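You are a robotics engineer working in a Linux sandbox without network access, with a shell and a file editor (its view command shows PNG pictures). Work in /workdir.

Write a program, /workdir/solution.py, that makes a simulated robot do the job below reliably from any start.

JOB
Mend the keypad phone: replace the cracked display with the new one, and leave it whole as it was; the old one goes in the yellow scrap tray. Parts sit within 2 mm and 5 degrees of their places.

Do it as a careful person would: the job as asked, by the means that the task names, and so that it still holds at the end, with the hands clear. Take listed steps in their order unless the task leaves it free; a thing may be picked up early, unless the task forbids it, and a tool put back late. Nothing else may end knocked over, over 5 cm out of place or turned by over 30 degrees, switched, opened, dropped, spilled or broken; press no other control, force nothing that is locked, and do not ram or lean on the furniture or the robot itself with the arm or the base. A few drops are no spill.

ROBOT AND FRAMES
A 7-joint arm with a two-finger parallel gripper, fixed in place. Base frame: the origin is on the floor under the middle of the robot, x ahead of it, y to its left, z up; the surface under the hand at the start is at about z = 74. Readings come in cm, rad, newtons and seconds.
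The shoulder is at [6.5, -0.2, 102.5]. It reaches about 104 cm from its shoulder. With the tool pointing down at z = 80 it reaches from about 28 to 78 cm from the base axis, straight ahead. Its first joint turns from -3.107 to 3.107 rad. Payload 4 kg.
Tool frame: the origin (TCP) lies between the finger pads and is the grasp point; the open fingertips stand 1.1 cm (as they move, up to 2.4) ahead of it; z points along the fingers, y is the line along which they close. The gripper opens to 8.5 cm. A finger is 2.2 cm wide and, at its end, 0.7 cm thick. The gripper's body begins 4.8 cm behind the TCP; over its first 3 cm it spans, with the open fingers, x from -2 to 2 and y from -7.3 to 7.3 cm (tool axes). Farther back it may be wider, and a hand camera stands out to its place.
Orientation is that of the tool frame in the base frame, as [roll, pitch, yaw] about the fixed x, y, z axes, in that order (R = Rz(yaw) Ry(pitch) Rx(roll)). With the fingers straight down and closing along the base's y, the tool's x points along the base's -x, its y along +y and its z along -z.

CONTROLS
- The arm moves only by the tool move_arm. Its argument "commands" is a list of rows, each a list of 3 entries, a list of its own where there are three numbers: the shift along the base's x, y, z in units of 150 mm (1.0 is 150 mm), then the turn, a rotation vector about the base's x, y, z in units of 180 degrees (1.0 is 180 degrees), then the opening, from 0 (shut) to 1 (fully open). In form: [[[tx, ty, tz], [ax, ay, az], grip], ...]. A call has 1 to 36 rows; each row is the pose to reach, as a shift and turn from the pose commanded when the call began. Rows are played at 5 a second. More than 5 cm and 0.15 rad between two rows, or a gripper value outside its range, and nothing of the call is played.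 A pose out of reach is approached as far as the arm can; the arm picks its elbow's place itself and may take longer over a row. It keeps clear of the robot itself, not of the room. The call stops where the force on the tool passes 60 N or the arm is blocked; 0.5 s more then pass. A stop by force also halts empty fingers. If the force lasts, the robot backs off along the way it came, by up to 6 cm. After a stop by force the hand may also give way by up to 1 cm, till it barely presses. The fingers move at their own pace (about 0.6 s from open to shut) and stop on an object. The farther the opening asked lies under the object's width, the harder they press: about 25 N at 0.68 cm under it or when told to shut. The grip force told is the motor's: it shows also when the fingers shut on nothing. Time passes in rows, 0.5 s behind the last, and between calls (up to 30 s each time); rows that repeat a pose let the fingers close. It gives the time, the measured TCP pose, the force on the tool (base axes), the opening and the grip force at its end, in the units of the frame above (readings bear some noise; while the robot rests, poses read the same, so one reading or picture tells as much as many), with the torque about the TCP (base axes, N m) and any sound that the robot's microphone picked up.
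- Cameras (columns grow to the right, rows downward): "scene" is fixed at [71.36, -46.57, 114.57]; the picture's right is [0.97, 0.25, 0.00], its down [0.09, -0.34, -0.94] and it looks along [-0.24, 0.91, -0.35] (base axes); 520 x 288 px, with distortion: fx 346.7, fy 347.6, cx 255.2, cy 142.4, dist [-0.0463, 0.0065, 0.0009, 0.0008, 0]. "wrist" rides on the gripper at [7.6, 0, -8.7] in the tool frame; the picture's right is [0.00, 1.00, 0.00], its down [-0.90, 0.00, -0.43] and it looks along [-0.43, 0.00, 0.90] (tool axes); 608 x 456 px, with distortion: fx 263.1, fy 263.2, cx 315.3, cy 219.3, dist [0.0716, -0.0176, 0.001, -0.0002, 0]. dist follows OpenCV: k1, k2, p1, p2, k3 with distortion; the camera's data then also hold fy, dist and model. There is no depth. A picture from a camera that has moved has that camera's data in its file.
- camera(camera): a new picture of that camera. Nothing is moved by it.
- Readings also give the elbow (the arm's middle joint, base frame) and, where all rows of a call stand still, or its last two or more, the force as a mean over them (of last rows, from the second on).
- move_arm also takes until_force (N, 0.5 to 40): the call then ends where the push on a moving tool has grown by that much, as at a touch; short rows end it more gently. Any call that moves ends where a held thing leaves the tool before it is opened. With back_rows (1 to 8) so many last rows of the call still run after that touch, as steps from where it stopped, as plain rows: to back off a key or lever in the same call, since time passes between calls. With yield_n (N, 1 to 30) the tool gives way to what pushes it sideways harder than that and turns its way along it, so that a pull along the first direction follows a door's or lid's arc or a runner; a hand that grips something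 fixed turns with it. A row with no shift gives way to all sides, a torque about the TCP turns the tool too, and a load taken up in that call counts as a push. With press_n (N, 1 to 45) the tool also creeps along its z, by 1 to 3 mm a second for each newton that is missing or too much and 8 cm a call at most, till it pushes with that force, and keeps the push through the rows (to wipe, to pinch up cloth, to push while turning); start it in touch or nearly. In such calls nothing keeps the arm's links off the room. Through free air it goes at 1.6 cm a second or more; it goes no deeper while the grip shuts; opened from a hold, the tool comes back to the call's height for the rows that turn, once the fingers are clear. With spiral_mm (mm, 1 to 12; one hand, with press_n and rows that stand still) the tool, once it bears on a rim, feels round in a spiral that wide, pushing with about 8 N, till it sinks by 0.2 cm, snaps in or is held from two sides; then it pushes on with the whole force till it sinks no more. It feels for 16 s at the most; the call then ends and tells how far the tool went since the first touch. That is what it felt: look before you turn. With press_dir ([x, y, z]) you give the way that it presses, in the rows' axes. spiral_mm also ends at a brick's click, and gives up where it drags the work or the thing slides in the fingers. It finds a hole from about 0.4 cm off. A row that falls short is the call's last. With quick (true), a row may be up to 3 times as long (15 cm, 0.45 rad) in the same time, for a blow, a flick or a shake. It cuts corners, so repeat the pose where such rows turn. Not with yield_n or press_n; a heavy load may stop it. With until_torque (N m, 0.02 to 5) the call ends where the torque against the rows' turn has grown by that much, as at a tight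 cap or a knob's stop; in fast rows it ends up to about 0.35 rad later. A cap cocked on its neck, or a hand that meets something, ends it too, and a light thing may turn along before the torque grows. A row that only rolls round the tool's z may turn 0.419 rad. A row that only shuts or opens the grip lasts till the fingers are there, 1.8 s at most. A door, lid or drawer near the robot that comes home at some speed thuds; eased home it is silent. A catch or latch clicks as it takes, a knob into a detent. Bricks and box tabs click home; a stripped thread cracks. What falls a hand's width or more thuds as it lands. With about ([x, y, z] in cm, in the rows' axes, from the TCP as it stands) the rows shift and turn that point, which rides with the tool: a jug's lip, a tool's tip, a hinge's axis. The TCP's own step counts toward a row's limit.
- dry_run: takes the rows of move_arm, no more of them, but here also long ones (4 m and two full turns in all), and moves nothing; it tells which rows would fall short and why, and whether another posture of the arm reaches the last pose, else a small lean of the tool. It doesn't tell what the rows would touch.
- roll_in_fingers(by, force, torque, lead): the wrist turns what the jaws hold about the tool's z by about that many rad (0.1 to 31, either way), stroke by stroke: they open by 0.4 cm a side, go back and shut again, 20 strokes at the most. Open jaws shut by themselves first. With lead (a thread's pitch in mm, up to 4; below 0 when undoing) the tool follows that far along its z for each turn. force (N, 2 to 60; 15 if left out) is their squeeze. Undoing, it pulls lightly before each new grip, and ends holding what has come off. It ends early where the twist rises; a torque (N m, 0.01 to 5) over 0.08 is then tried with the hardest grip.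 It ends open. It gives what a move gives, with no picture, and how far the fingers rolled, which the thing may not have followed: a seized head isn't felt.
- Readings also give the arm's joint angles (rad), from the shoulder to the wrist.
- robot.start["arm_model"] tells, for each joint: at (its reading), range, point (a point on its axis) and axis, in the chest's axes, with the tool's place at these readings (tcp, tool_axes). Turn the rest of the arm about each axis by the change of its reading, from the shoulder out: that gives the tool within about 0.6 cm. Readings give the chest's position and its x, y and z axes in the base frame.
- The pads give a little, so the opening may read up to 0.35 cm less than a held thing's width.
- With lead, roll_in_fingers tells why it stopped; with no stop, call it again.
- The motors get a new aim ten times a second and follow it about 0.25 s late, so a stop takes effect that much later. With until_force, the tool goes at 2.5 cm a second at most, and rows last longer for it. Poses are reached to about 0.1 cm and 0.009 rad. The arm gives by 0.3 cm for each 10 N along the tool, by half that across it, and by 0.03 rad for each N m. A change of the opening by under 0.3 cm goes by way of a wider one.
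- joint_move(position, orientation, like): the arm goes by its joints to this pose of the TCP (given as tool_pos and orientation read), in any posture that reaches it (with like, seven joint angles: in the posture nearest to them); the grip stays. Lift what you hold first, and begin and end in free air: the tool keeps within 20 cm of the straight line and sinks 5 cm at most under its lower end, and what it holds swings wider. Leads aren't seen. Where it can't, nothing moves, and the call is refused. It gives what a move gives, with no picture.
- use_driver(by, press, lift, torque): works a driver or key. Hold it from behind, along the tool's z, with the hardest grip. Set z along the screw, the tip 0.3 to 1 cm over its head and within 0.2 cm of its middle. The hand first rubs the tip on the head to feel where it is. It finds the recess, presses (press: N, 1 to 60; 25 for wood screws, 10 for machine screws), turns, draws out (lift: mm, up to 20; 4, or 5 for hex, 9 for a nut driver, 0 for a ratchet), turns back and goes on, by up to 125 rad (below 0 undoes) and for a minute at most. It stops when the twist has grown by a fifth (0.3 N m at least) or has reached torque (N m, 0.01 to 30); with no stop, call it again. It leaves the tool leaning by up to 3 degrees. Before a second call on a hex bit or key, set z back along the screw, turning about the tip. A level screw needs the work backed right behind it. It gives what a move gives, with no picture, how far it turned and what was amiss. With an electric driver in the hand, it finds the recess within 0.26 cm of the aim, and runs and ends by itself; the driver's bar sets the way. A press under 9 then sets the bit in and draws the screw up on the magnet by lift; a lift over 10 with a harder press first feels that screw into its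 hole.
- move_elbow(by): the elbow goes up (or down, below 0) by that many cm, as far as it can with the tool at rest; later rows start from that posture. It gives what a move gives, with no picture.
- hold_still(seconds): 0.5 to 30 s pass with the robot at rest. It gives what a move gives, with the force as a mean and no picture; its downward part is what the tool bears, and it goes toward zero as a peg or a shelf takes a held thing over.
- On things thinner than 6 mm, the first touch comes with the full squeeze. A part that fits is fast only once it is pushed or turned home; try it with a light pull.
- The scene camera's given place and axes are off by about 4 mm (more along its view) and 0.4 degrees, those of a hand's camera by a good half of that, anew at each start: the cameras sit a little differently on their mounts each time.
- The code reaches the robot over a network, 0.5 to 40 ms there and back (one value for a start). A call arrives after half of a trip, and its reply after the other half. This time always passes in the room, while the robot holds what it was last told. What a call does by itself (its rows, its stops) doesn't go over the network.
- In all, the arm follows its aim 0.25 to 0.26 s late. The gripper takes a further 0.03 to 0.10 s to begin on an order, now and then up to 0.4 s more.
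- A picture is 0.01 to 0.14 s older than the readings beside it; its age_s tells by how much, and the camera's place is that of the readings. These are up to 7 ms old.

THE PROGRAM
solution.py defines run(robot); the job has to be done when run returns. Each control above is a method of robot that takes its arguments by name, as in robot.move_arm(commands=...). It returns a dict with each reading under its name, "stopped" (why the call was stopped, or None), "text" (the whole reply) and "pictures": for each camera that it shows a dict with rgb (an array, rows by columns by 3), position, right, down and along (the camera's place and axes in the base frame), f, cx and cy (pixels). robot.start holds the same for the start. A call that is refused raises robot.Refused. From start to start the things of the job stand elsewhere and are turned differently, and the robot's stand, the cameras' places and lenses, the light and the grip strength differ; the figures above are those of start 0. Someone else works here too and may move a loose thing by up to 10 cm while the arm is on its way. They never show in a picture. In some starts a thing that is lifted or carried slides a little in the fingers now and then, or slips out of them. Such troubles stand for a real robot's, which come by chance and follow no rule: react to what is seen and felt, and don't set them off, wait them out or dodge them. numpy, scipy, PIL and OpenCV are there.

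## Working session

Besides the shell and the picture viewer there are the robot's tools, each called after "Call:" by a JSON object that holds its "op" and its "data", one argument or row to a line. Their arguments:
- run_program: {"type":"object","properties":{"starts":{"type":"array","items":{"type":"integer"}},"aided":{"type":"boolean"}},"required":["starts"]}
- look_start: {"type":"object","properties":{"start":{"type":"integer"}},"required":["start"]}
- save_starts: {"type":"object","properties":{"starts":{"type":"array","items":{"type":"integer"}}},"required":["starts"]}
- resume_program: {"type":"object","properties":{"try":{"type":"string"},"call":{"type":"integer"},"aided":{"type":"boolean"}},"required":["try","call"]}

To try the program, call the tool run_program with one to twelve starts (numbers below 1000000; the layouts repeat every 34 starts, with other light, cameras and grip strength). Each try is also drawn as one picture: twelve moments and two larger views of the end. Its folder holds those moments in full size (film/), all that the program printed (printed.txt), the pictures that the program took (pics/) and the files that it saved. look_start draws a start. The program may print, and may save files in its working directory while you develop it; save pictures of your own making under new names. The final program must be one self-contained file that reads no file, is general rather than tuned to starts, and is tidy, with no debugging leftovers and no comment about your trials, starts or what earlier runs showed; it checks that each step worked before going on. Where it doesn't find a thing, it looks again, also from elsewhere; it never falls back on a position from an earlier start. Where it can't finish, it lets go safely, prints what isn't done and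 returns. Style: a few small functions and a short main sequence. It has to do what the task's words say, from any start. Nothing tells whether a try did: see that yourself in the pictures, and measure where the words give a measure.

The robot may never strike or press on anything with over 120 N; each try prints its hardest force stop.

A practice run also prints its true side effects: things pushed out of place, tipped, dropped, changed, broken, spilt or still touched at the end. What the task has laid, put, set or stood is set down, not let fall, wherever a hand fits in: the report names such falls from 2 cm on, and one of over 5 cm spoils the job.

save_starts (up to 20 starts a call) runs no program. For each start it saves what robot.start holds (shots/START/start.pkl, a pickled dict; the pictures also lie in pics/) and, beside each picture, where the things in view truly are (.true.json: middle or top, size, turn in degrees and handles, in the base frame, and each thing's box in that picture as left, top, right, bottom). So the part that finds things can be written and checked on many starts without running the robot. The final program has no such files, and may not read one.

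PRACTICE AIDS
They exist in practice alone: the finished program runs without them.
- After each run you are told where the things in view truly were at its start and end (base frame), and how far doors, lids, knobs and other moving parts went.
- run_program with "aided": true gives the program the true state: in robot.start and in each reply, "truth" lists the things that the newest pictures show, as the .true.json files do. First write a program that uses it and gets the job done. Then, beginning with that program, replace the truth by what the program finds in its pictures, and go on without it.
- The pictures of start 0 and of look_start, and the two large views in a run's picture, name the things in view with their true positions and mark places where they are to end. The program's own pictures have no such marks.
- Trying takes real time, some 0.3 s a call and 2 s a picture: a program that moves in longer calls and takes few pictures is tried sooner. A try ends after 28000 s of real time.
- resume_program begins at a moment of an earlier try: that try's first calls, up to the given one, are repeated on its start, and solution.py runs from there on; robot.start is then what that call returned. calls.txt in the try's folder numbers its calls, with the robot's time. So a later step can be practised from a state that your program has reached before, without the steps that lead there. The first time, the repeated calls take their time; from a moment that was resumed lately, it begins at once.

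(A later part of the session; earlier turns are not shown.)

```bash
cd /workdir/dev; cat p3_vision.py p4_hand.py
```

```text
# ---------------------------------------------------------------- vision

def camera_pose(picture):
    frame = pose(picture["position"])
    frame[:3, :3] = np.c_[picture["right"], picture["down"], picture["along"]]
    return frame


class View:
    """A picture with its lens and the tool pose it was taken from."""

    def __init__(self, picture, tool):
        rgb = picture["rgb"].astype(np.float32) / 255
        light = rgb.mean(2)
        self.maps = [light, rgb[..., 0] - rgb[..., 1], rgb[..., 1] - rgb[..., 2], light]
        self.tool = tool
        self.focal = np.array([picture["f"], picture.get("fy", picture["f"])])
        self.centre = np.array([picture["cx"], picture["cy"]])
        self.dist = picture.get("dist", np.zeros(5))

    def project(self, points, mount):
        """Pixels of base points; far outside the picture for those out of the lens's field."""
        q = apply(inv(self.tool @ mount), points)
        depth = np.maximum(q[..., 2], 1e-3)
        x, y = np.clip(q[..., 0] / depth, -1.5, 1.5), np.clip(q[..., 1] / depth, -1.5, 1.5)
        k1, k2, p1, p2, k3 = self.dist
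        r = x * x + y * y
        gain = 1 + r * (k1 + r * (k2 + r * k3))
        bent = np.stack([x * gain + 2 * p1 * x * y + p2 * (r + 2 * x * x),
                         y * gain + 2 * p2 * x * y + p1 * (r + 2 * y * y)], -1)
        return bent * self.focal + self.centre

    def sample(self, channel, pixels):
        return cv2.remap(self.maps[channel], pixels.astype(np.float32), None, cv2.INTER_CUBIC,
                         borderMode=cv2.BORDER_REPLICATE)

    def shows(self, pixels):
        return ((pixels > 3) & (pixels < np.array(self.maps[0].shape[::-1]) - 4)).all(-1)

    def top_down(self, frame, span, step, mount):
        """Pixels of a square grid that reaches span to each side in the frame's plane."""
        ticks = np.arange(-round(span / step), round(span / step) + 1) * step
        grid = np.stack([*np.meshgrid(ticks, ticks), np.zeros((len(ticks),) * 2)], -1)
        return self.project(apply(frame, grid), mount)


def patches(view, mount, channel, z):
    """Middles of the strongly coloured patches at height z around the robot, the largest first."""
    span, step = 85, 0.5
    pixels = view.top_down(pose([0, 0, z]), span, step, mount)
    mask = (view.sample(channel, pixels) > 0.8 * view.sample(LIGHT, pixels) + 0.03) & view.shows(pixels)
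    mask = cv2.morphologyEx(mask.astype(np.uint8), cv2.MORPH_CLOSE, np.ones((5, 5)))
    _, _, stats, middles = cv2.connectedComponentsWithStats(mask)
    areas = stats[1:, cv2.CC_STAT_AREA] * step ** 2
    spots = [middles[1 + k] * step - span for k in np.argsort(-areas) if areas[k] > 12]
    return [spot for spot in spots if 20 < norm(spot) < 90]


def search(view, mount, edges, frame, span, step):
    """The few best (score, pose) for the edges in the frame's plane, within span and a quarter turn of it."""
    radius = norm(edges[:, :2], axis=1).max()
    pixels = view.top_down(raised(frame, np.median(edges[:, 2])), span + radius + 2 * step, step, mount)
    slopes = {}
    for channel in set(edges[:, 5].astype(int)):
        gy, gx = np.gradient(cv2.GaussianBlur(view.sample(channel, pixels), None, 0.8))
        weight = view.shows(pixels) / (np.hypot(gx, gy) + 0.025)
        slopes[channel] = gx * weight, gy * weight
    half = round(span / step)
    size, first = 2 * half + 1, len(pixels) // 2 - half
    best, yaws = np.zeros((2, size, size), np.float32)
    for yaw in np.linspace(-np.pi / 2, np.pi / 2, 2 * int(radius / step) + 3):
        spin = pose(turn=[0, 0, yaw])[:2, :2]
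        cells = np.rint(edges[:, :2] @ spin.T / step).astype(int) + first
        score = np.zeros_like(best)
        for (col, row), (nx, ny), channel in zip(cells, (edges[:, 3:5] @ spin.T).tolist(), edges[:, 5]):
            gx, gy = (g[row:row + size, col:col + size] for g in slopes[int(channel)])
            along = nx * gx + ny * gy
            score += np.abs(along) if channel == EITHER else along
        best, yaws = np.maximum(best, score), np.where(score > best, yaw, yaws)
    hits = []
    for _ in range(3):
        row, col = np.unravel_index(best.argmax(), best.shape)
        place = pose([(col - half) * step, (row - half) * step, 0], [0, 0, yaws[row, col]])
        hits.append((best[row, col] / len(edges), frame @ place))
        cv2.circle(best, (int(col), int(row)), round(2 / step), 0, -1)
    return hits


def find_edges(view, mount, edges, frame, reach):
    """For each edge point: the pixel of the nearest strong edge, its normal, and whether one is there."""
    here = view.project(apply(frame, edges[:, :3]), mount)
    tangent = np.c_[edges[:, 4], -edges[:, 3], np.zeros(len(edges))]
    tangent = view.project(apply(frame, edges[:, :3] + 0.05 * tangent), mount) - here
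    tangent /= norm(tangent, axis=1, keepdims=True) + 1e-9
    normal = np.c_[tangent[:, 1], -tangent[:, 0]]
    offsets = np.arange(-reach - 2, reach + 2.01, 0.25)
    profile = np.zeros((len(edges), len(offsets)))
    for channel in set(edges[:, 5].astype(int)):
        mine = edges[:, 5] == channel
        for side in (-1, 0, 1):
            pixels = (here + side * tangent)[:, None] + offsets[:, None] * normal[:, None]
            profile[mine] += view.sample(channel, pixels[mine]) / 3
    slope = gaussian_filter1d(profile, 2.4, axis=1, order=1, mode="nearest") * 4
    slope[edges[:, 5] == EITHER] = np.abs(slope[edges[:, 5] == EITHER])
    before, at, after, offsets = slope[:, :-2], slope[:, 1:-1], slope[:, 2:], offsets[1:-1]
    merit = np.where((at > before) & (at >= after) & (at > 0.008) & (abs(offsets) <= reach), at, 0)
    pick = np.arange(len(edges)), (np.sqrt(merit) * np.exp(-(offsets / reach) ** 2)).argmax(1)
    bend = np.minimum(before[pick] + after[pick] - 2 * at[pick], -1e-9)
    shift = offsets[pick[1]] + 0.125 * (before[pick] - after[pick]) / bend
    return here + shift[:, None] * normal, normal, (merit[pick] > 0) & view.shows(here)


def fit(views, mount, edges, frame, slack, mount_slack=(0,) * 6, reaches=(4, 2.5, 1.5)):
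    """Refine a pose (and the camera's mount) within the slacks: shifts and turns in own axes.

    Returns the pose, the mount and how well the pictures bear it out (0 to 1), overall and on its weakest side.
    """
    slacks = np.array([*slack, *mount_slack], float)
    free = slacks > 0

    def unpack(values):
        change = np.zeros(12)
        change[free] = values * slacks[free]
        return frame @ pose(change[:3], change[3:6]), mount @ pose(change[6:9], change[9:])

    def misses(values):
        thing, camera = unpack(values)
        points = apply(thing, edges[:, :3])
        return np.array([np.where(seen, ((view.project(points, camera) - pixels) * normal).sum(1), 9)
                         for view, (pixels, normal, seen) in zip(views, found)])

    def cost(values):
        miss = misses(values).ravel() / 0.4
        return np.r_[np.sign(miss) * np.sqrt(np.log1p(miss ** 2)), values]

    values = np.zeros(free.sum())
    for reach in reaches:
        thing, camera = unpack(values)
        found = [find_edges(view, camera, edges, thing, reach) for view in views]
        values = least_squares(cost, values, max_nfev=20).x
    borne = (np.abs(misses(values)) < 0.8).mean(0)
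    sides = [borne[(edges[:, 3:] == side).all(1)] for side in np.unique(edges[:, 3:], axis=0)]
    return *unpack(values), (borne.mean() + min(side.mean() for side in sides if len(side) > 5)) / 2


# ---------------------------------------------------------------- the hand

OPEN = 8.5
GRIP = pose(turn=np.array([1, 1, 0]) * np.pi / np.sqrt(2))  # the tool's axes in a gripped part's frame
GIVE = np.array([0.015, 0.015, 0.03])  # how far the arm gives per newton
SHOULDER, WRIST, REACH = np.array([6.3, 0, 102.5]), np.array([0, 0, -31]), 71.5


class Mishap(Exception):
    """A step went wrong and may be tried again."""


class Stuck(Exception):
    """The job cannot go on."""


def fingertip(gap):
    """How far the fingertips stand ahead of the TCP."""
    return np.interp(gap, [0, 2, 3.65, 4.22, 5.05, 6, 7.04, 8.52], [2.38, 2.43, 2.3, 2.23, 2.09, 1.9, 1.64, 1.09])


def least_lean(tools):
    """The smallest lean at which the wrist reaches all the poses that tools(lean) gives."""
    def stretch(lean):
        return max(REACH, *(norm(apply(tool, WRIST) - SHOULDER) for tool in tools(lean)))
    return min(sorted(np.arange(-30, 46) * 0.02, key=abs), key=stretch)


def finger_pose(gap, tips, depth, lean):
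    """Tool pose in a part's frame with the fingers' lowest corner at height tips, leaning along y.

    What of the pads lies within depth over that corner is centred on the part.
    """
    slant = abs(lean) + 1e-6
    aside = np.sign(lean) * max(0, 1.1 * np.cos(slant) - depth / np.tan(slant) / 2)
    return pose([0, aside, tips + 1.1 * np.sin(slant)], [lean, 0, 0]) @ GRIP @ pose([0, 0, -fingertip(gap)])


class Hand:
    """The gripper with its camera, force sensor and microphone."""

    def __init__(self, robot):
        self.robot = robot
        self.opening = OPEN
        self.zero = np.zeros(3)
        self.click = None  # the last sound of a clip: "snap" or "pop"
        self.read(robot.start)
        self.mount = inv(self.tool) @ camera_pose(robot.start["pictures"]["wrist"])

    def read(self, reply):
        self.tool = pose(reply["tool_pos"], Rotation.from_euler("xyz", reply["orientation"]).as_rotvec())
        self.gap = reply["finger_gap"]
        self.force = np.array(reply.get("mean force", reply["contact_force"])) - self.zero
        self.stopped = reply["stopped"]
        for heard in re.findall(r"heard:.*", reply["text"]):
            self.click = ([self.click] + re.findall("snap|pop", heard))[-1]
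        log_reply(self, reply)  #D

    def shift(self, by=(0, 0, 0), turn=(0, 0, 0), gap=None, step=3.0, hold=0, **options):
        """Move straight by a shift and turn, then stand still for some rows."""
        self.opening = self.opening if gap is None else gap
        count = int(np.clip(np.ceil(max(norm(by) / step, norm(turn) / 0.12)), 1, 36 - hold))
        shares = np.minimum(np.arange(1, count + hold + 1) / count, 1)
        rows = [[(s * np.array(by) / 15).tolist(), (s * np.array(turn) / np.pi).tolist(), self.opening / OPEN]
                for s in shares]
        self.read(self.robot.move_arm(commands=rows, **options))

    def miss(self, goal):
        return goal[:3, 3] - self.tool[:3, 3], turn_of(goal @ inv(self.tool))

    def go(self, goal, **options):
        self.shift(*self.miss(goal), **options)
        if self.stopped:
            raise Mishap(f"the hand was {self.stopped}")

    def settle(self, goal):
        """Correct until the tool stands at the goal as closely as the arm can; zero the force there."""
        self.go(goal, step=0.7, hold=3)
        for _ in range(6):
            by, turn = self.miss(goal)
            by, turn = by * (abs(by) > [0.06, 0.06, 0.1]), turn * (abs(turn) > 0.0055)
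            if not by.any() and not turn.any():
                break
            self.shift(0.6 * by, 0.6 * turn, hold=3)
        self.zero, self.force = self.zero + self.force, np.zeros(3)

    def travel(self, goal, floor, gap=None):
        """Go to the goal; the way across stays above the height floor."""
        floor = max(floor, min(self.tool[2, 3], goal[2, 3]))
        if self.tool[2, 3] < floor - 0.1:
            self.go(raised(self.tool, floor - self.tool[2, 3]), step=1.5)
        self.go(raised(goal, max(0, floor - goal[2, 3])), gap=gap)
        if goal[2, 3] < floor - 0.1:
            self.go(goal, step=1.0)

    def relax(self, push=0.0):
        """Give way until only a downward push is left."""
        for _ in range(5):
            load = self.force - [0, 0, push]
            if abs(load).max() < 1.5:
                break
            self.shift(0.8 * GIVE * load, hold=3)

    def lower(self, goal, push):
        """Step down along the goal's line, following what guides the hand, until it pushes that hard."""
        while self.force[2] < push:
            by, _ = self.miss(goal)
            if by[2] > 0.6 or self.stopped:
                raise Mishap("nothing took the hand's push")
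            by = GIVE * self.force if norm(self.force) > 1.5 else 0.6 * by * (abs(by) > 0.06)
            self.shift([*by[:2], -0.1], hold=2)
        return self.tool[2, 3] - goal[2, 3]

    def look(self):
        self.shift(hold=1)
        view = View(self.robot.camera(camera="wrist")["pictures"]["wrist"], self.tool)
        log_view(self, view)  #D
        return view

    def viewpoint(self, frame, distance):
        """A tool pose within reach from which the camera looks at the frame's origin."""
        def tool(lean):
            camera = pose(turn=[lean, 0, 0]) @ GRIP @ self.mount
            camera[:3, 3] = -distance * camera[:3, 2]
            return frame @ camera @ inv(self.mount)
        return tool(least_lean(lambda lean: [tool(lean)]))

    def face(self, goal):
        """Rise, and take an elbow-up posture with a free wrist, high on the way to the goal."""
        self.go(raised(self.tool, max(0, 110 - self.tool[2, 3])), gap=OPEN)
        x, y = goal[:2, 3] - SHOULDER[:2]
        heading = np.arctan2(y, x)
        tool = pose(turn=[0, 0, heading - np.pi / 2]) @ GRIP
        self.read(self.robot.joint_move(
            position=[SHOULDER[0] + 45 * np.cos(heading), 45 * np.sin(heading), 110.0],
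            orientation=Rotation.from_matrix(tool[:3, :3]).as_euler("xyz").tolist(),
            like=[heading, 0.6, 0, 1.5, 0, 1.1, 0]))
```

```bash
cd /workdir/dev; cat p5_job.py p6_dev.py; cat ev.py off.py
```

```text
# ---------------------------------------------------------------- the job

NEAR, FAR = 17, 27  # distances of the camera's looks
LEVELS = (0.2, 1.3, 2.6, 3.9)  # heights over the bench at which a part is searched for
CARRY = 4.9  # height over the bench at which a carried part clears the keys
TRIES = 6


class Job:
    def __init__(self, robot):
        self.hand = Hand(robot)
        self.top, self.heading = 74.0, 0.0  # of the bench; set once the phone is found and felt
        self.phone = Thing("phone", CLAMP, 10.5, 4.5)
        self.tray = Thing("scrap tray", TRAY, 13, 2.4)
        self.shell = Thing("front shell", SHELL, 5.05, 1.12, (0, 0, 3.3), 0.12, play=0.8, rails=3.7)
        self.retainer = Thing("retainer", RETAINER, 4.2, 0.66, (0, 2.4, 3.59), 0.12, rails=3.3)
        self.old = Thing("cracked display", DISPLAY, 3.6, 0.33, (0, 2.4, 3.82), -0.1)
        self.new = Thing("new display", DISPLAY, 3.6, 0.33, (0, 2.4, 3.82), -0.1)
        self.things = [self.phone, self.tray, self.shell, self.retainer, self.old, self.new]
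        self.part, self.held = None, None  # what the fingers hold, and its pose in the tool frame
        self.views, self.viewed = [], None  # the latest pictures since the last touch, and their spot
        log_job(self)  #D

    def seat(self, part):
        return self.phone.at @ pose(part.seat)

    # ---- looking

    def look_at(self, spot, distance, aside=0.0, swing=0.0):
        frame = pose(spot[:3, 3], [0, 0, self.heading + swing]) @ pose([aside, 0, 0])
        self.hand.travel(self.hand.viewpoint(frame, distance), self.top + 8, OPEN)
        return self.hand.look()

    def find_phone(self):
        hand = self.hand
        picture = hand.robot.camera(camera="scene")["pictures"]["scene"]
        scene = View(picture, camera_pose(picture))
        self.tray.at = pose([*patches(scene, np.eye(4), YELLOW, self.top + 1.2)[0], self.top])
        for x, y in patches(scene, np.eye(4), RED, self.top + 4):
            self.heading = np.arctan2(y, x - SHOULDER[0]) - np.pi / 2
            spot = pose([x, y, self.top + 4])
            hand.face(spot)
            view = self.look_at(spot, FAR)
            score, at = search(view, hand.mount, CLOSED_PHONE, level(spot, self.top), 12, np.pi, 0.15)
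            log("phone score", score, phone=at)  #D
            if score > 0.3:
                self.phone.at, self.heading = at, yaw_of(at)
                return
        raise Stuck("the phone was not found")

    def calibrate(self):
        hand, phone = self.hand, self.phone
        middle = raised(phone.at, 4.2)
        views = [self.look_at(middle, *view) for view in
                 ((22, 0, -1.3), (17, 3, -0.7), (18, -5, 0), (18, 5, 0), (17, -3, 0.7), (16, 0, 1.4))]
        slacks = [1, 1, 0, 0, 0, 0.1], [0.4, 0.4, 0.4, 0.01, 0.01, 0.01]
        at, mount, share = fit(views, hand.mount, SHELL + [0, 0, 3.3, 0, 0, 0], phone.at, *slacks, (12, 6, 3))
        at, mount, share = fit(views, mount, CLOSED_PHONE, at, *slacks, (2, 1.5))
        log("calibration", share, (inv(hand.mount) @ mount)[:3, 3], phone=at)  #D
        if share < 0.6:
            raise Stuck("the phone does not look as it should")
        phone.at, hand.mount = at, mount
        rise = self.press(self.shell, 2)
        log("rise", rise)  #D
        self.top += rise
        phone.at, hand.mount, _ = fit(views, pose([0, 0, -rise]) @ mount, CLOSED_PHONE, raised(at, rise), *slacks, (2, 1.5))
        for part in (self.shell, self.retainer, self.old):
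            part.at = self.seat(part)
        side = np.sign((inv(phone.at) @ self.tray.at)[0, 3])
        self.tray.at = pose([*self.tray.at[:2, 3], self.top], [0, 0, self.heading])
        self.new.at = phone.at @ pose([-15 * side, 0, 1])

    def match(self, thing, span):
        """The thing's pose in the latest pictures, within span of their spot; None if it does not show."""
        mount, loose, tray = self.hand.mount, thing.seat is not None, thing is self.tray
        slack = [1, 1, 1, 0.2, 0.2, 0.2] if loose else [1, 1, 0, 0, 0, 0.1]

        def refine(guess):
            at, _, share = fit(self.views, mount, thing.edges, guess, slack, reaches=(8 if tray else 4, 2.5, 1.5))
            log("match", thing.name, span, share, **{thing.name: at})  #D
            return share * (-0.4 < at[2, 3] - self.top < 5.5), at

        share, at = refine(thing.at)
        if share < 0.75 and span:
            twins = [other.at for other in self.things if other is not thing and other.edges is thing.edges]
            swing = np.pi / 2 if thing in (self.retainer, self.tray) else np.pi
            frames = [pose([*self.viewed[:2, 3], self.top + z], [0, 0, yaw_of(thing.at)]) for z in (LEVELS if loose else [0])]
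            guesses = [search(self.views[0], mount, thing.edges, frame, span, swing, 0.4 if tray else 0.15, twins)[1] for frame in frames]
            share, at = max([(share, at), *map(refine, guesses)], key=lambda hit: hit[0])
        if share > (0.65 if loose else 0.5):
            return at if tilt_of(at) > 0.06 else level(at)

    def sight(self, thing, spot, distance):
        """Look at a spot from two sides; the thing's pose if it shows there."""
        self.viewed = raised(spot, min(thing.height, 4))
        self.views = [self.look_at(self.viewed, distance, aside) for aside in (-3, 3)]
        return self.match(thing, 0.6 * distance)

    def locate(self, thing):
        """Look for a thing where it was last seen, then around there."""
        at = self.match(thing, 0) if self.views and apart(self.viewed, thing.at) < 3 else None
        last = pose(thing.at[:3, 3], [0, 0, self.heading])
        sweep = [(0, 0, NEAR), (0, 0, FAR), (-12, -4, FAR), (12, -4, FAR), (0, -12, FAR), (-24, -4, FAR), (24, -4, FAR)]
        while at is None:
            if not sweep:
                raise Stuck(f"the {thing.name} was not found")
            x, y, distance = sweep.pop(0)
            at = self.sight(thing, last @ pose([x, y, 0]), distance)
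            if at is not None and (distance == FAR or apart(at, self.viewed) > 3):
                thing.at = at
                at = self.sight(thing, at, NEAR)
        thing.at = at

    def check_hold(self, view):
        """Measure anew how the part sits in the fingers."""
        hand, part = self.hand, self.part
        slides = [pose([0, y, z], [tilt, 0, 0]) for tilt in (0, -0.15, 0.15) for z in (0, -0.4) for y in (0, -0.4, 0.4)]
        for slide in slides:
            at, _, share = fit([view], hand.mount, part.edges, view.tool @ self.held @ slide, [1, 1, 1, 0.2, 0.02, 0.03])
            moved = inv(view.tool @ self.held) @ at
            log("held", part.name, share, moved[:3, 3], np.degrees(turn_of(moved)).round(1), **{part.name: at})  #D
            if share > 0.72:
                self.held = self.held @ moved
                return norm(moved[1:3, 3]) < part.play and norm(turn_of(moved)) < 0.12
        raise Mishap(f"the {part.name} is not in the fingers")

    # ---- handling

    def pick(self, part, goal):
        """Grip the part so that it can be brought to the goal, and lift it."""
        hand, at = self.hand, part.at
        for support in (self.top, self.seat(part)[2, 3]):
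            if abs(at[2, 3] - support) < 0.2 and tilt_of(at) < 0.01:
                at = level(at, support)
        tips = part.tips if at[2, 3] > self.top + 0.7 else max(part.tips, 0.05)

        def grip(lean):
            return finger_pose(part.width, tips, part.height - tips, lean)
        lean = least_lean(lambda lean: [raised(frame @ grip(lean), z) for frame in (at, goal) for z in (0, 4)])
        tool = at @ grip(lean)
        log("pick", part.name, "lean", lean)  #D
        self.views = []
        hand.travel(raised(tool, part.height + 1.2), self.top + 8, part.width + 1)
        hand.settle(raised(tool, part.height + 0.3))
        seen, _, share = fit([hand.look()], hand.mount, part.edges, at, [1, 1, 0, 0, 0, 0.1])
        log("relook", share, **{part.name: seen})  #D
        if share < 0.5 or apart(seen, at) > 0.3:
            raise Mishap(f"the {part.name} has moved")
        hand.go(tool, step=0.15, until_force=4)
        hand.settle(tool)
        hand.shift(gap=0, hold=5)
        if abs(hand.gap - part.width) > 0.3:
            raise Mishap(f"the fingers missed the {part.name}")
        hand.relax()
        self.part, self.held = part, inv(hand.tool) @ at
        log("gripped", hand.gap, hand.force, (inv(at) @ hand.tool @ inv(grip(lean)))[:3, 3])  #D
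        hand.go(raised(hand.tool, 1.2), step=0.2)

    def carry(self, goal):
        """Bring the held part to a little over the goal."""
        tool, clear = goal @ inv(self.held), self.top + CARRY - goal[2, 3]
        self.hand.travel(raised(tool, min(clear, 3)), tool[2, 3] + clear)

    def set_down(self, goal, push):
        hand, tool = self.hand, goal @ inv(self.held)
        hand.settle(raised(tool, 1.0 if self.part is self.shell and goal[2, 3] > self.top + 2 else 0.6))
        high = hand.lower(tool, push)
        log("lowered", high, hand.force, hand.click, (inv(tool) @ hand.tool)[:3, 3])  #D
        hand.relax(1.0)
        self.let_go()

    def let_go(self):
        hand = self.hand
        if self.part:
            self.part.at = level(hand.tool @ self.held)
        self.part, self.views = None, []
        hand.shift(gap=min(OPEN, hand.gap + 1), hold=3)
        hand.shift([0, 0, 2], step=0.7)

    def press(self, part, push):
        """Press on the rails of a part in the phone; how much too high they stand."""
        hand = self.hand
        at = self.seat(part) @ pose([0, 0.3 if part is self.shell else 0, 0])

        def tool(lean):
            return at @ finger_pose(part.rails, part.height, 0, lean)
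        goal = tool(least_lean(lambda lean: [tool(lean)]))
        self.views = []
        hand.travel(raised(goal, 1.5), self.top + 8, part.rails)
        hand.settle(raised(goal, 0.7))
        high = hand.lower(goal, push)
        log("pressed", high, hand.force, hand.click)  #D
        hand.shift([0, 0, 2], step=0.7)
        return high

    def free_spot(self, part):
        side = np.sign((inv(self.phone.at) @ self.tray.at)[0, 3])
        for x in np.arange(10, 35, 0.5):
            spot = self.phone.at @ pose([side * x, -2, 0])
            if all(apart(spot, t.at) > (t.width + part.width) / 2 + 3 for t in self.things if t is not part):
                return spot
        raise Stuck("there is no free room on the bench")

    def bring(self, part, goal, home=None):
        """Move the part to the goal; True if it was set down there."""
        try:
            self.pick(part, goal)
            self.carry(goal)
            view = self.hand.look()
            fits = self.check_hold(view)
            if home:  #D
                at, _, share = fit([view], self.hand.mount, home.edges, home.at, [1, 1, 0, 0, 0, 0.1])  #D
                log("home", share, **{home.name: at})  #D
            if home is self.phone and not fits:
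                log("REGRIP")  #D
                goal = self.free_spot(part)
                self.carry(goal)
                self.check_hold(self.hand.look())
                self.set_down(goal, 2.5)
                return False
            self.set_down(goal, 7 if home is self.phone and part.rails else 2.5)
            return True
        except Mishap as mishap:
            log("MISHAP", mishap)  #D
            self.let_go()
            return False

    # ---- the steps

    def take_off(self, part):
        for _ in range(TRIES):
            self.locate(part)
            if self.bring(part, self.free_spot(part)):
                return
        raise Stuck(f"the {part.name} did not come off")

    def scrap(self, part):
        for _ in range(TRIES):
            self.locate(self.tray)
            self.locate(part)
            if apart(part.at, self.tray.at) < 3:
                return
            self.bring(part, raised(self.tray.at, 0.4), self.tray)
        raise Stuck(f"the {part.name} is not in the tray")

    def seated(self, part):
        self.locate(self.phone)
        self.locate(part)
        off = inv(self.seat(part)) @ part.at
        log("OFF", part.name, off[:3, 3], np.degrees(turn_of(off)))  #D
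        return norm(off[:2, 3]) < 0.15 and abs(off[2, 3]) < 0.25 and norm(turn_of(off)) < 0.05

    def put_in(self, part):
        self.hand.click = None
        for _ in range(TRIES):
            if self.seated(part) and (not part.rails or self.press(part, 12) < 0.1 and self.hand.click == "snap"):
                return
            self.bring(part, self.seat(part), self.phone)
        raise Stuck(f"the {part.name} is not in its place")


def run(robot):
    job = Job(robot)
    try:
        job.find_phone()
        job.calibrate()
        job.take_off(job.shell)
        job.take_off(job.retainer)
        job.scrap(job.old)
        for part in (job.new, job.retainer, job.shell):
            job.put_in(part)
        job.seated(job.shell)
    except (Stuck, Mishap) as stuck:
        print("Not done:", stuck)
    job.hand.shift([0, 0, 6])


# ---------------------------------------------------------------- dev logging
import pickle, time
np.set_printoptions(precision=2, suppress=True, linewidth=200)
DEV = dict(truth={}, n=0, pics=0, t=0, job=None, verbose=True)
NAMES = {'front shell': ('red front shell', 0), 'retainer': ('display retainer', 0), 'cracked display': ('cracked display', 0), 'new display': ('new display', 0), 'phone': ('clamped keypad phone', 0), 'scrap tray': ('yellow scrap tray', 0)}


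def _truth(reply):
    for t in reply.get('truth') or []:
        old = DEV['truth'].get(t['name'])
        job = DEV['job']
        if old and 'centre' in t and norm(np.subtract(t['centre'], old['centre'])) > 0.25 and not (job and job.part and NAMES[job.part.name][0] == t['name']):
            print('   #%d MOVED' % DEV['n'], t['name'], old['centre'], t['centre'], old['yaw'], t['yaw'], t['tilt'], file=open('log.txt', 'a'))
        DEV['truth'][t['name']] = t


def log_job(job):
    DEV['job'] = job
    robot = job.hand.robot
    camera = robot.camera

    class Wrap:
        def __getattr__(s, k):
            return getattr(robot, k)

        def camera(s, **kw):
            r = camera(**kw); DEV['n'] += 1; _truth(r); DEV['last'] = r
            return r
    job.hand.robot = Wrap()


def log_reply(hand, reply):
    _truth(reply)
    if reply['time_s'] > 0:
        DEV['n'] += 1
    DEV['t'] = reply['time_s']
    ex = [x[:150] for x in reply['text'].split('\n') if x and not x.startswith(('time_s', 'tool_pos', 'orient', 'contact_f', 'ft_t', 'finger_g', 'gripper_f', 'joint a', 'elbow', 'chest', 'joints allow', 'truth', 'mean'))]
    job = DEV['job']
    if job and job.phone.at is not None:
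        T = inv(job.phone.at) @ hand.tool
        tip = apply(T, np.array([0, 0, fingertip(hand.gap)]))
        with open('moves.txt', 'a') as f:
            print(DEV['n'], reply['time_s'], tip, np.degrees(turn_of(T @ inv(GRIP))).round(1), 'F', (inv(job.phone.at)[:3, :3] @ hand.force).round(1), 'gap', hand.gap, hand.tool[:3, 3], ex or '', file=f)
    if ex:
        print('   #%d' % DEV['n'], ex, file=open('log.txt', 'a'))


def log_view(hand, view):
    r = DEV['last']
    job = DEV['job']
    pickle.dump(dict(pic=r['pictures']['wrist'], tool=hand.tool, mount=hand.mount, gap=hand.gap, truth=r.get('truth'), phone=job.phone.at), open('v%03d.pkl' % DEV['n'], 'wb'))


def log(*a, **kw):
    out = []
    job = DEV['job']
    for name, at in kw.items():
        if job.phone.at is not None:
            rel = inv(job.phone.at) @ at
            out += ['rel', rel[:3, 3], np.degrees(turn_of(rel)).round(1)]
        t = DEV['truth'].get(NAMES[name][0])
        if t:
            out += ['ERR', pose(turn=[0, 0, -job.heading])[:3, :3] @ (at[:3, 3] - np.r_[t['centre'][:2], t['foot_top_z'][0]]), 'yaw %.1f' % (np.degrees(yaw_of(at)) - t['yaw']), 'tilt', t['tilt']]
    print('#%d' % DEV['n'], *['%.2f' % x if isinstance(x, (float, np.floating)) else x for x in a], *out, file=open('log.txt', 'a'))
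import sys,re,glob
import numpy as np
def nums(s): return [np.array(x.split(),float) for x in re.findall(r'\[([-\d. e]+)\]',s)]
for d in sorted(sum((glob.glob('/workdir/runs/%s*'%a) for a in sys.argv[1:]),[])):
    print('==',d.split('/')[-1], open(d+'/printed.txt').read()[-300:].strip())
    try: L=open(d+'/log.txt').read().split('\n')
    except: continue
    snaps=''; mins={}
    for l in L:
        w=l.split()
        if not w: continue
        show=False
        if 'heard: ' in l and re.fullmatch(r"\s+#\d+ \['heard: (pop|snap)'\]",l): snaps+=l.split(': ')[1][0]; continue
        if w[1] in('MISHAP','REGRIP') or w[1].startswith('[') : show=True
        if w[1]=='MOVED': show=not re.search('display|retainer|shell',l) or 'rest' in l
        if w[1]=='held':
            n=nums(l); show=np.abs(n[0]).max()>0.2 or np.abs(n[1]).max()>2.5 or float(re.search(r' (\d\.\d\d) ',l).group(1))<.75
        if w[1] in('held','relook','home','calibration'): mins[w[1]]=min(mins.get(w[1],9),float(re.search(r' (\d\.\d\d) ',l).group(1)))
        if w[1]=='rise': mins['rise']=w[2]
        if w[1]=='phone': mins['score']=w[3]
        if w[1]=='lowered': n=nums(l); show=abs(float(w[2]))>0.2 or np.abs(n[0][:2]).max()>3.5
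        if w[1]=='pressed': show=abs(float(w[2]))>0.07
        if w[1]=='OFF': n=nums(l); show=0.08<np.abs(n[0]).max()<3 and np.abs(n[0][:2]).max()<3
        if show: print(' ',l[:200])
    print('  ',snaps,mins)
import pickle,sys
for f in ('p1_head.py','p2_model.py','p3_vision.py'): exec(open('/workdir/dev/'+f).read())
np.set_printoptions(precision=3,suppress=True,linewidth=200)
def toolpose(d):
    T=np.eye(4); T[:3,:3]=Rotation.from_euler('xyz',d['orientation']).as_matrix(); T[:3,3]=d['tool_pos']; return T
def lv(f):
    d=pickle.load(open(f,'rb')); v=View(d['pic'],toolpose(d)); v.truth={t['name']:t for t in d.get('truth') or []}; v.rgb=d['pic']['rgb']; v.gap=d['gap']; v.name=f.split('/')[-1][:-4]; return v
M0=np.eye(4); M0[:3,:3]=Rotation.from_matrix(np.array([[0,1,0],[-.9029,0,-.43],[-.43,0,.9029]]).T).as_matrix(); M0[:3,3]=[7.56,0,-8.75]
def draw(v,mount,edges,T,z=3,pad=25):
    uv=v.project(apply(T,edges[:,:3]),mount); lo=np.maximum(uv.min(0)-pad,0).astype(int); hi=np.minimum(uv.max(0)+pad,[608,456]).astype(int)
    im=cv2.resize(np.ascontiguousarray(v.rgb[lo[1]:hi[1],lo[0]:hi[0],::-1]),None,fx=z,fy=z,interpolation=cv2.INTER_CUBIC)
    for p in (uv-lo+.5)*z-.5: cv2.circle(im,(int(round(p[0])),int(round(p[1]))),1,(0,255,0),-1)
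    cv2.putText(im,v.name,(4,14),0,.5,(0,255,255))
    return im
def sheet(ims,n,out='/workdir/pics/a.png'):
    h=max(i.shape[0] for i in ims); w=max(i.shape[1] for i in ims)
    S=np.zeros((h*((len(ims)+n-1)//n),w*n,3),np.uint8)
    for k,i in enumerate(ims): S[h*(k//n):h*(k//n)+i.shape[0],w*(k%n):w*(k%n)+i.shape[1]]=i
    cv2.imwrite(out,S)
def lw(f):
    d=pickle.load(open(f,'rb')); v=View(d['pic'],d['tool']); v.truth={t['name']:t for t in d.get('truth') or []}; v.rgb=d['pic']['rgb']; v.gap=d['gap']; v.name=f.split('/')[-1][:-4]; v.mount=d['mount']; v.phone=d['phone']; v.pic=d['pic']; return v
def dv(A,B): X=inv(A)@B; return np.r_[X[:3,3],np.degrees(turn_of(X))]
def draw2(v,mount,edges,T,z=2,pad=15,tag=''):
    uv=v.project(apply(T,edges[:,:3]),mount); px,n,seen=find_edges(v,mount,edges,T,1.5); ok=seen&(abs(((px-uv)*n).sum(1))<.8)
    lo=np.maximum(uv.min(0)-pad,0).astype(int); hi=np.minimum(uv.max(0)+pad,[608,456]).astype(int)
    im=cv2.resize(np.ascontiguousarray(v.rgb[lo[1]:hi[1],lo[0]:hi[0],::-1]),None,fx=z,fy=z,interpolation=cv2.INTER_CUBIC)
    for p,o in zip((uv-lo+.5)*z-.5,ok): cv2.circle(im,(int(round(p[0])),int(round(p[1]))),1,(0,255,0) if o else (0,0,255),-1)
    cv2.putText(im,v.name+' %.2f '%ok.mean()+tag,(4,14),0,.5,(0,255,255)); return im
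def truepose(v,name):
    t=v.truth[name]; return pose([*t['centre'][:2],t['foot_top_z'][0]],[0,0,np.radians(t['yaw'])])
```

```bash
cd /workdir; ls runs | tail -30; ls runs/013*2* | head -30; cat runs/013*_2*/log.txt 2>/dev/null | head -150
```

```text
002_start1
004_start7
005_start7
006_start7
007_start7
008_start7
009_start14
010_start14
011_start14
012_start14
012_start18
013_start0
013_start1
013_start2
013_start3
013_start4
013_start5
013_start6
013_start7
calls.txt
film
film.png
log.txt
moves.txt
pics
printed.txt
solution.py
v006.pkl
v009.pkl
v012.pkl
v015.pkl
v018.pkl
v021.pkl
v024.pkl
v039.pkl
v042.pkl
v049.pkl
v059.pkl
v077.pkl
v080.pkl
v085.pkl
v095.pkl
v113.pkl
v116.pkl
v119.pkl
v122.pkl
v127.pkl
v137.pkl
v140.pkl
```

View /workdir/start0/pics/000_scene.png

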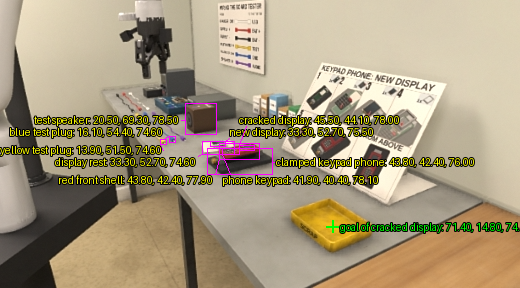

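```bash
cd /workdir; cat runs/013_start2/log.txt | cut -c1-190
```

```text
#6 phone score 0.49 ERR [-0.    0.24  0.  ] yaw -0.0 tilt 0
#24 calibration 0.87 [0.1  0.08 0.03] rel [ 0.12 -0.15  0.  ] [ 0.   0.  -0.1] ERR [0.05 0.08 0.  ] yaw -0.1 tilt 0
#35 pressed -0.01 [-0.08  0.8   2.87] None
#36 rise -0.01
#42 match front shell 10.20 0.96 rel [-0.01 -0.01  3.26] [-0.3  0.2  0. ] ERR [-0.03 -0.   -0.06] yaw -0.1 tilt 0
#42 pick front shell lean 0.00
#49 relook 0.98 rel [-0.02 -0.01  3.3 ] [ 0.  0. -0.] ERR [-0.04  0.   -0.01] yaw -0.1 tilt 0
#53 gripped 5.05 [-0.1  -0.08  1.47] [ 0.   -0.02  0.09]
   #54 ['heard: pop']
#59 held front shell 0.95 [0.01 0.03 0.02] [ 0.4 -0.5 -0.1] rel [11.01 -1.97  3.02] [ 0.4 -0.5 -0.1] ERR [0.02 0.07 0.01] yaw -0.2 tilt 0
#68 lowered 0.02 [-1.23 -0.24  4.08] pop [ 0.03  0.02 -0.02]
#80 match retainer 10.20 0.96 rel [-0.03  2.4   3.58] [-0.4  0.4  0.1] ERR [-0.05  0.01 -0.04] yaw -0.0 tilt 0
#80 pick retainer lean 0.00
#85 relook 0.95 rel [-0.02  2.43  3.59] [0. 0. 0.] ERR [-0.04  0.03 -0.02] yaw -0.1 tilt 0
#89 gripped 4.18 [0.92 0.23 0.03] [0.02 0.01 0.09]
   #90 ['heard: pop']
#95 held retainer 0.87 [ 0.02 -0.01 -0.02] [ 0.   0.4 -0.2] rel [19.13 -1.94  2.89] [-0.1  0.3 -0. ] ERR [ 0.01  0.01 -0.03] yaw -0.1 tilt 0
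#104 lowered -0.03 [-0.32 -0.7   4.05] pop [0.04 0.02 0.03]
#116 match scrap tray 10.20 0.90 rel [38.99  0.11  0.  ] [0.  0.  0.1] ERR [ 0.   -0.03 -0.01] yaw -0.0 tilt 0
#122 match cracked display 10.20 0.99 rel [-0.01  2.41  3.83] [0.1 0.3 0. ] ERR [-0.02  0.02  0.02] yaw -0.1 tilt 0
#122 pick cracked display lean 0.00
#127 relook 0.99 rel [0.   2.43 3.82] [ 0.  0. -0.] ERR [-0.01  0.04  0.01] yaw -0.1 tilt 0
#130 gripped 3.58 [0.12 0.28 0.09] [-0.01  0.07  0.05]
   #132 ['stopped in row 11: the held thing left the tool; the commanded pose is now the measured one']
#132 MISHAP the hand was stopped in row 11: the held thing left the tool; the commanded pose is now the measured one
#140 match scrap tray 10.20 0.93 rel [39.    0.11  0.  ] [0.  0.  0.2] ERR [ 0.02 -0.03 -0.01] yaw 0.1 tilt 0
#146 match cracked display 10.20 0.15 rel [27.01  0.4   4.61] [ -5.6 -17.5   3.6] ERR [ 0.76 -0.14  4.59] yaw 3.4 tilt 0
#146 match cracked display 10.20 0.75 rel [19.02 -1.99  0.34] [-5.5  0.3  1.6] ERR [-7.24 -2.52  0.33] yaw 0.5 tilt 0
#146 match cracked display 10.20 0.75 rel [19.02 -1.99  0.35] [-5.5  0.3  1.6] ERR [-7.24 -2.52  0.33] yaw 0.5 tilt 0
#146 match cracked display 10.20 0.74 rel [26.42  1.5   1.76] [-8.9  3.1 -0.3] ERR [0.16 0.97 1.75] yaw -1.7 tilt 0
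#146 match cracked display 10.20 0.48 rel [20.45  0.86  4.84] [   4.2    0.1 -179.5] ERR [-5.8   0.33  4.82] yaw 179.3 tilt 0
#155 match cracked display 10.20 0.68 rel [19.01 -2.03  0.34] [-8.3  0.3  0.4] ERR [-7.25 -2.56  0.32] yaw -0.8 tilt 0
#155 match cracked display 10.20 0.68 rel [19.01 -2.03  0.34] [-8.3  0.3  0.4] ERR [-7.25 -2.56  0.32] yaw -0.8 tilt 0
#155 match cracked display 10.20 0.49 rel [18.76 -1.54  1.35] [ 0.8  7.  -1.6] ERR [-7.5  -2.07  1.34] yaw -2.7 tilt 0
#155 match cracked display 10.20 0.44 rel [11.83  1.02  2.64] [   3.8   -3.1 -178.3] ERR [-14.42   0.51   2.63] yaw 180.5 tilt 0
#155 match cracked display 10.20 0.41 rel [18.01  0.05  3.59] [  -0.8    1.4 -180. ] ERR [-8.24 -0.47  3.57] yaw 178.9 tilt 0
#155 pick cracked display lean 0.00
#162 relook 0.51 rel [19.02 -2.08  0.34] [-8.3  0.3  0.3] ERR [-7.24 -2.6   0.33] yaw -0.9 tilt 0
#167 MISHAP the fingers missed the cracked display
#176 match scrap tray 10.20 0.90 rel [38.99  0.12  0.  ] [0.  0.  0.2] ERR [ 0.01 -0.02 -0.01] yaw 0.1 tilt 0
   #177 MOVED display retainer [52.4, 38.2, 74.3] [54.1, 40.3, 74.3] -45.0 -48.0 0
   #178 MOVED display retainer [54.1, 40.3, 74.3] [57.4, 44.8, 74.3] -48.0 -50.0 0
#185 match cracked display 10.20 0.00 rel [19.01 -2.03  0.34] [-8.3  0.3  0.4] ERR [-7.25 -2.56  0.32] yaw -0.8 tilt 0
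#185 match cracked display 10.20 0.60 rel [17.94  6.11  0.42] [ 0.5 -0.  -4.7] ERR [-8.3   5.59  0.41] yaw -5.8 tilt 0
#185 match cracked display 10.20 0.48 rel [17.88  6.41  1.  ] [ 15.7  -6.  175.4] ERR [-8.36  5.89  0.99] yaw 175.4 tilt 0
#185 match cracked display 10.20 0.46 rel [11.97  1.35  2.76] [  2.2   1.7 179.2] ERR [-14.29   0.84   2.75] yaw 178.1 tilt 0
#185 match cracked display 10.20 0.32 rel [17.22  5.9   3.6 ] [  3.3  -2.4 175.5] ERR [-9.02  5.38  3.58] yaw 174.5 tilt 0
#192 match cracked display 16.20 0.00 rel [19.01 -2.03  0.34] [-8.3  0.3  0.4] ERR [-7.25 -2.56  0.32] yaw -0.8 tilt 0
#192 match cracked display 16.20 0.60 rel [17.91  6.11  0.29] [ 0.5  0.2 -4.7] ERR [-8.33  5.59  0.27] yaw -5.8 tilt 0
#192 match cracked display 16.20 0.60 rel [17.93  6.34  0.29] [-0.4  0.2 -4.6] ERR [-8.31  5.82  0.27] yaw -5.7 tilt 0
#192 match cracked display 16.20 0.74 rel [24.97  1.69  2.56] [ 3.3 -1.4  2. ] ERR [-1.28  1.15  2.54] yaw 0.9 tilt 0
#192 match cracked display 16.20 0.52 rel [24.2   2.43  4.24] [3.3 3.1 1.5] ERR [-2.05  1.89  4.23] yaw 0.5 tilt 0
#198 match cracked display 10.20 0.41 rel [25.07  1.56  2.13] [12.1  6.3 -2.1] ERR [-1.18  1.03  2.11] yaw -2.6 tilt 0
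#198 match cracked display 10.20 1.00 rel [26.28  0.57  0.  ] [0.3 0.  0.7] ERR [ 0.03  0.03 -0.01] yaw -0.4 tilt 0
#198 match cracked display 10.20 0.57 rel [18.16  6.59  1.16] [-11.4   3.7 175.5] ERR [-8.08  6.06  1.15] yaw 174.9 tilt 0
#198 match cracked display 10.20 0.51 rel [25.37  2.19  2.81] [0.8 2.4 0.5] ERR [-0.88  1.66  2.79] yaw -0.6 tilt 0
#198 match cracked display 10.20 0.39 rel [19.1   7.38  3.77] [  4.2  -0.2 175.4] ERR [-7.14  6.85  3.76] yaw 174.3 tilt 0
#198 pick cracked display lean 0.00
#204 relook 1.00 rel [26.28  0.59  0.  ] [0.  0.  0.6] ERR [ 0.03  0.05 -0.01] yaw -0.5 tilt 0
   #209 MOVED cracked display [59.2, 34.8, 74.2] [59.0, 35.1, 74.2] -44.0 -44.0 0
#210 MISHAP the fingers missed the cracked display
#219 match scrap tray 10.20 0.90 rel [38.98  0.12  0.  ] [ 0.  0. -0.] ERR [-0.   -0.02 -0.01] yaw -0.1 tilt 0
#228 match cracked display 10.20 0.79 rel [26.27  0.65 -0.05] [-0.1 -0.8  0.9] ERR [ 0.3  -0.03 -0.06] yaw -0.2 tilt 0
#228 pick cracked display lean 0.00
#234 relook 0.75 rel [26.21  0.67  0.  ] [0.  0.  0.7] ERR [ 0.24 -0.01 -0.01] yaw -0.5 tilt 0
   #236 MOVED cracked display [59.1, 35.1, 74.2] [59.3, 34.9, 74.2] -44.0 -43.0 0
#237 gripped 3.58 [-0.3  -0.09  0.02] [-0.05 -0.02 -0.03]
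#243 held cracked display 0.99 [-0.06  0.09  0.05] [0.4 0.2 0.8] rel [38.92  0.23  3.48] [0.5 0.2 0.7] ERR [ 0.01  0.02 -0.03] yaw -0.5 tilt 0
#243 home 0.79 rel [39.    0.12  0.  ] [0. 0. 0.] ERR [ 0.02 -0.02 -0.01] yaw -0.1 tilt 0
#251 lowered 0.05 [-0.66 -0.7   4.1 ] pop [ 0.   -0.04 -0.05]
#263 match scrap tray 10.20 0.88 rel [39.    0.02  0.  ] [0.  0.  0.2] ERR [ 0.02  0.03 -0.01] yaw 0.0 tilt 0
#263 match cracked display 0 1.00 rel [38.98  0.    0.39] [ 0.3 -0.4  0.1] ERR [-0.    0.01 -0.02] yaw 0.0 tilt 0
#269 match phone 10.20 0.75 rel [-0.02  0.02  0.  ] [ 0.  0. -0.] ERR [ 0.04  0.1  -0.01] yaw -0.2 tilt 0
#269 match phone 10.20 0.75 rel [-0.02  0.02  0.  ] [ 0.  0. -0.] ERR [ 0.04  0.1  -0.01] yaw -0.2 tilt 0
#278 match new display 10.20 0.20 rel [-14.87  -0.19   0.57] [ -5.9 -17.1  -4.9] ERR [ 0.8   3.84 -0.75] yaw 25.7 tilt 0
#278 match new display 10.20 0.81 rel [-15.64  -4.01   1.29] [  0.2   0.2 -30. ] ERR [ 0.01  0.02 -0.03] yaw -0.2 tilt 0
#278 match new display 10.20 0.81 rel [-15.64  -4.01   1.29] [  0.2   0.3 -30. ] ERR [ 0.01  0.02 -0.02] yaw -0.2 tilt 0
#278 match new display 10.20 0.54 rel [-16.    -2.48   2.93] [  0.5  -6.  -28.9] ERR [-0.34  1.55  1.61] yaw 0.9 tilt 0
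#278 match new display 10.20 0.48 rel [-16.08  -1.82   3.72] [  2.5   0.1 -29.3] ERR [-0.43  2.22  2.4 ] yaw 0.6 tilt 0
#285 match new display 10.20 0.92 rel [-15.64  -4.01   1.25] [ -0.4  -0.1 -30. ] ERR [ 0.01  0.02 -0.07] yaw -0.2 tilt 0
#285 OFF new display [-15.64  -6.41  -2.57] [  0.     0.   -30.03]
#285 pick new display lean 0.00
#290 relook 0.75 rel [-15.68  -4.02   1.25] [  0.    0.  -29.7] ERR [-0.02  0.01 -0.07] yaw 0.2 tilt 0
#293 gripped 3.60 [-0.24  0.16  0.09] [-0.01 -0.01 -0.03]
#298 held new display 1.00 [-0.    0.    0.13] [-0.2 -1.2 -0.2] rel [-0.01  2.31  4.98] [-0.4 -1.3 -0.5] ERR [0.03 0.01 0.06] yaw 0.3 tilt 1
#298 home 0.73 rel [ 0.01 -0.    0.  ] [0. 0. 0.] ERR [ 0.04  0.1  -0.01] yaw -0.1 tilt 0
#306 lowered 0.12 [-0.94 -0.41  2.83] None [ 0.05  0.02 -0.12]
#316 match phone 10.20 0.76 rel [ 0.   -0.02  0.  ] [ 0.  0. -0.] ERR [ 0.04  0.08 -0.01] yaw -0.2 tilt 0
#316 match new display 0 1.00 rel [-0.03  2.44  3.89] [0.4 0.3 0.5] ERR [-0.05  0.04  0.08] yaw 0.3 tilt 0
#316 OFF new display [-0.03  0.04  0.07] [0.   0.   0.46]
#316 match phone 0 0.76 rel [-0.  0.  0.] [ 0.  0. -0.] ERR [ 0.04  0.08 -0.01] yaw -0.2 tilt 0
#325 match retainer 10.20 0.00 rel [19.02 -1.94 -0.02] [0.  0.  0.1] ERR [ 1.09 -8.3  -0.04] yaw 4.9 tilt 0
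#325 match retainer 10.20 0.94 rel [17.95  6.35 -0.  ] [ 0.  -0.4 -4.6] ERR [ 0.05  0.   -0.01] yaw 0.2 tilt 0
#325 match retainer 10.20 0.58 rel [11.4   0.94  1.22] [-2.1  3.3  0.3] ERR [-6.52 -5.39  1.21] yaw 5.0 tilt 0
#325 match retainer 10.20 0.53 rel [12.15  1.67  2.69] [-5.3  0.5  0.4] ERR [-5.77 -4.66  2.68] yaw 5.2 tilt 0
#325 match retainer 10.20 0.45 rel [12.29  1.86  4.03] [-1.1  3.3  0.6] ERR [-5.63 -4.47  4.01] yaw 5.4 tilt 0
#335 match retainer 10.20 1.00 rel [17.94  6.37 -0.07] [-0.  -0.1 -4.6] ERR [ 0.04  0.02 -0.08] yaw 0.2 tilt 0
#335 OFF retainer [17.94  3.97 -3.66] [ 0.    0.   -4.62]
#335 pick retainer lean 0.00
#343 relook 0.98 rel [17.93  6.42  0.  ] [ 0.   0.  -4.7] ERR [ 0.03  0.07 -0.01] yaw 0.1 tilt 0
#348 gripped 4.18 [-0.09 -0.26 -0.12] [-0.   -0.01  0.03]
#353 held retainer 0.90 [-0.   -0.02 -0.  ] [-0.3  0.2 -0.1] rel [-0.04  2.44  4.79] [-0.2  0.3  0.2] ERR [ 0.01 -0.02 -0.03] yaw -0.0 tilt 0
#353 home 0.67 rel [-0.    0.02  0.  ] [0.  0.  0.1] ERR [ 0.03  0.1  -0.01] yaw -0.1 tilt 0
   #363 ['heard: snap']
#367 lowered -0.06 [-0.79 -0.98  7.13] snap [ 0.   -0.02  0.06]
#380 match phone 10.20 0.78 rel [-0.    0.02  0.  ] [0. 0. 0.] ERR [ 0.04  0.1  -0.01] yaw -0.2 tilt 0
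#380 match retainer 0 0.92 rel [-0.01  2.4   3.62] [-0.  -0.1  0.2] ERR [-0.03  0.03  0.01] yaw 0.1 tilt 0
#380 OFF retainer [-0.01  0.    0.03] [0.   0.   0.24]
#399 pressed -0.01 [ 0.15 -0.41 12.05] snap
#407 match phone 10.20 0.76 rel [-0.01 -0.03  0.  ] [0. 0. 0.] ERR [ 0.02  0.07 -0.01] yaw -0.2 tilt 0
#416 match front shell 10.20 0.98 rel [10.99 -1.99 -0.11] [-0.1 -0.1 -0. ] ERR [ 0.05 -0.04 -0.12] yaw -0.2 tilt 0
#416 OFF front shell [10.99 -1.99 -3.41] [ 0.    0.   -0.04]
#416 pick front shell lean 0.00
#422 relook 0.99 rel [11.   -1.98  0.  ] [ 0.  0. -0.] ERR [ 0.05 -0.03 -0.01] yaw -0.2 tilt 0
#426 gripped 5.06 [-0.07  0.14  0.29] [-0.03 -0.06  0.11]
#431 held front shell 0.91 [-0.02  0.03 -0.01] [ 0.5 -0.3 -0.1] rel [-0.08  0.07  4.9 ] [ 0.5 -0.3 -0.2] ERR [-0.06  0.   -0.01] yaw -0.4 tilt 0
#431 home 0.56 rel [0.01 0.03 0.  ] [ 0.  0. -0.] ERR [ 0.04  0.1  -0.01] yaw -0.2 tilt 0
   #444 ['heard: snap']
#447 lowered -0.01 [-0.51 -2.38  7.77] snap [0.02 0.03 0.01]
#461 match phone 10.20 0.84 rel [0.03 0.03 0.  ] [0. 0. 0.] ERR [ 0.05  0.1  -0.01] yaw -0.2 tilt 0
#461 match front shell 0 0.96 rel [-0.   -0.01  3.27] [-0.2  0.2 -0.2] ERR [-0.02  0.02 -0.04] yaw -0.4 tilt 0
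#461 OFF front shell [-0.   -0.01 -0.03] [ 0.    0.   -0.24]
#480 pressed -0.03 [-1.19 -1.27 12.13] snap
#488 match phone 10.20 0.85 rel [ 0.01 -0.02  0.  ] [0. 0. 0.] ERR [ 0.06  0.09 -0.01] yaw -0.1 tilt 0
#488 match front shell 0 0.98 rel [0.   0.01 3.31] [ 0.   0.1 -0.2] ERR [-0.01  0.02 -0.  ] yaw -0.4 tilt 0
#488 OFF front shell [0.   0.01 0.01] [ 0.    0.   -0.21]
```

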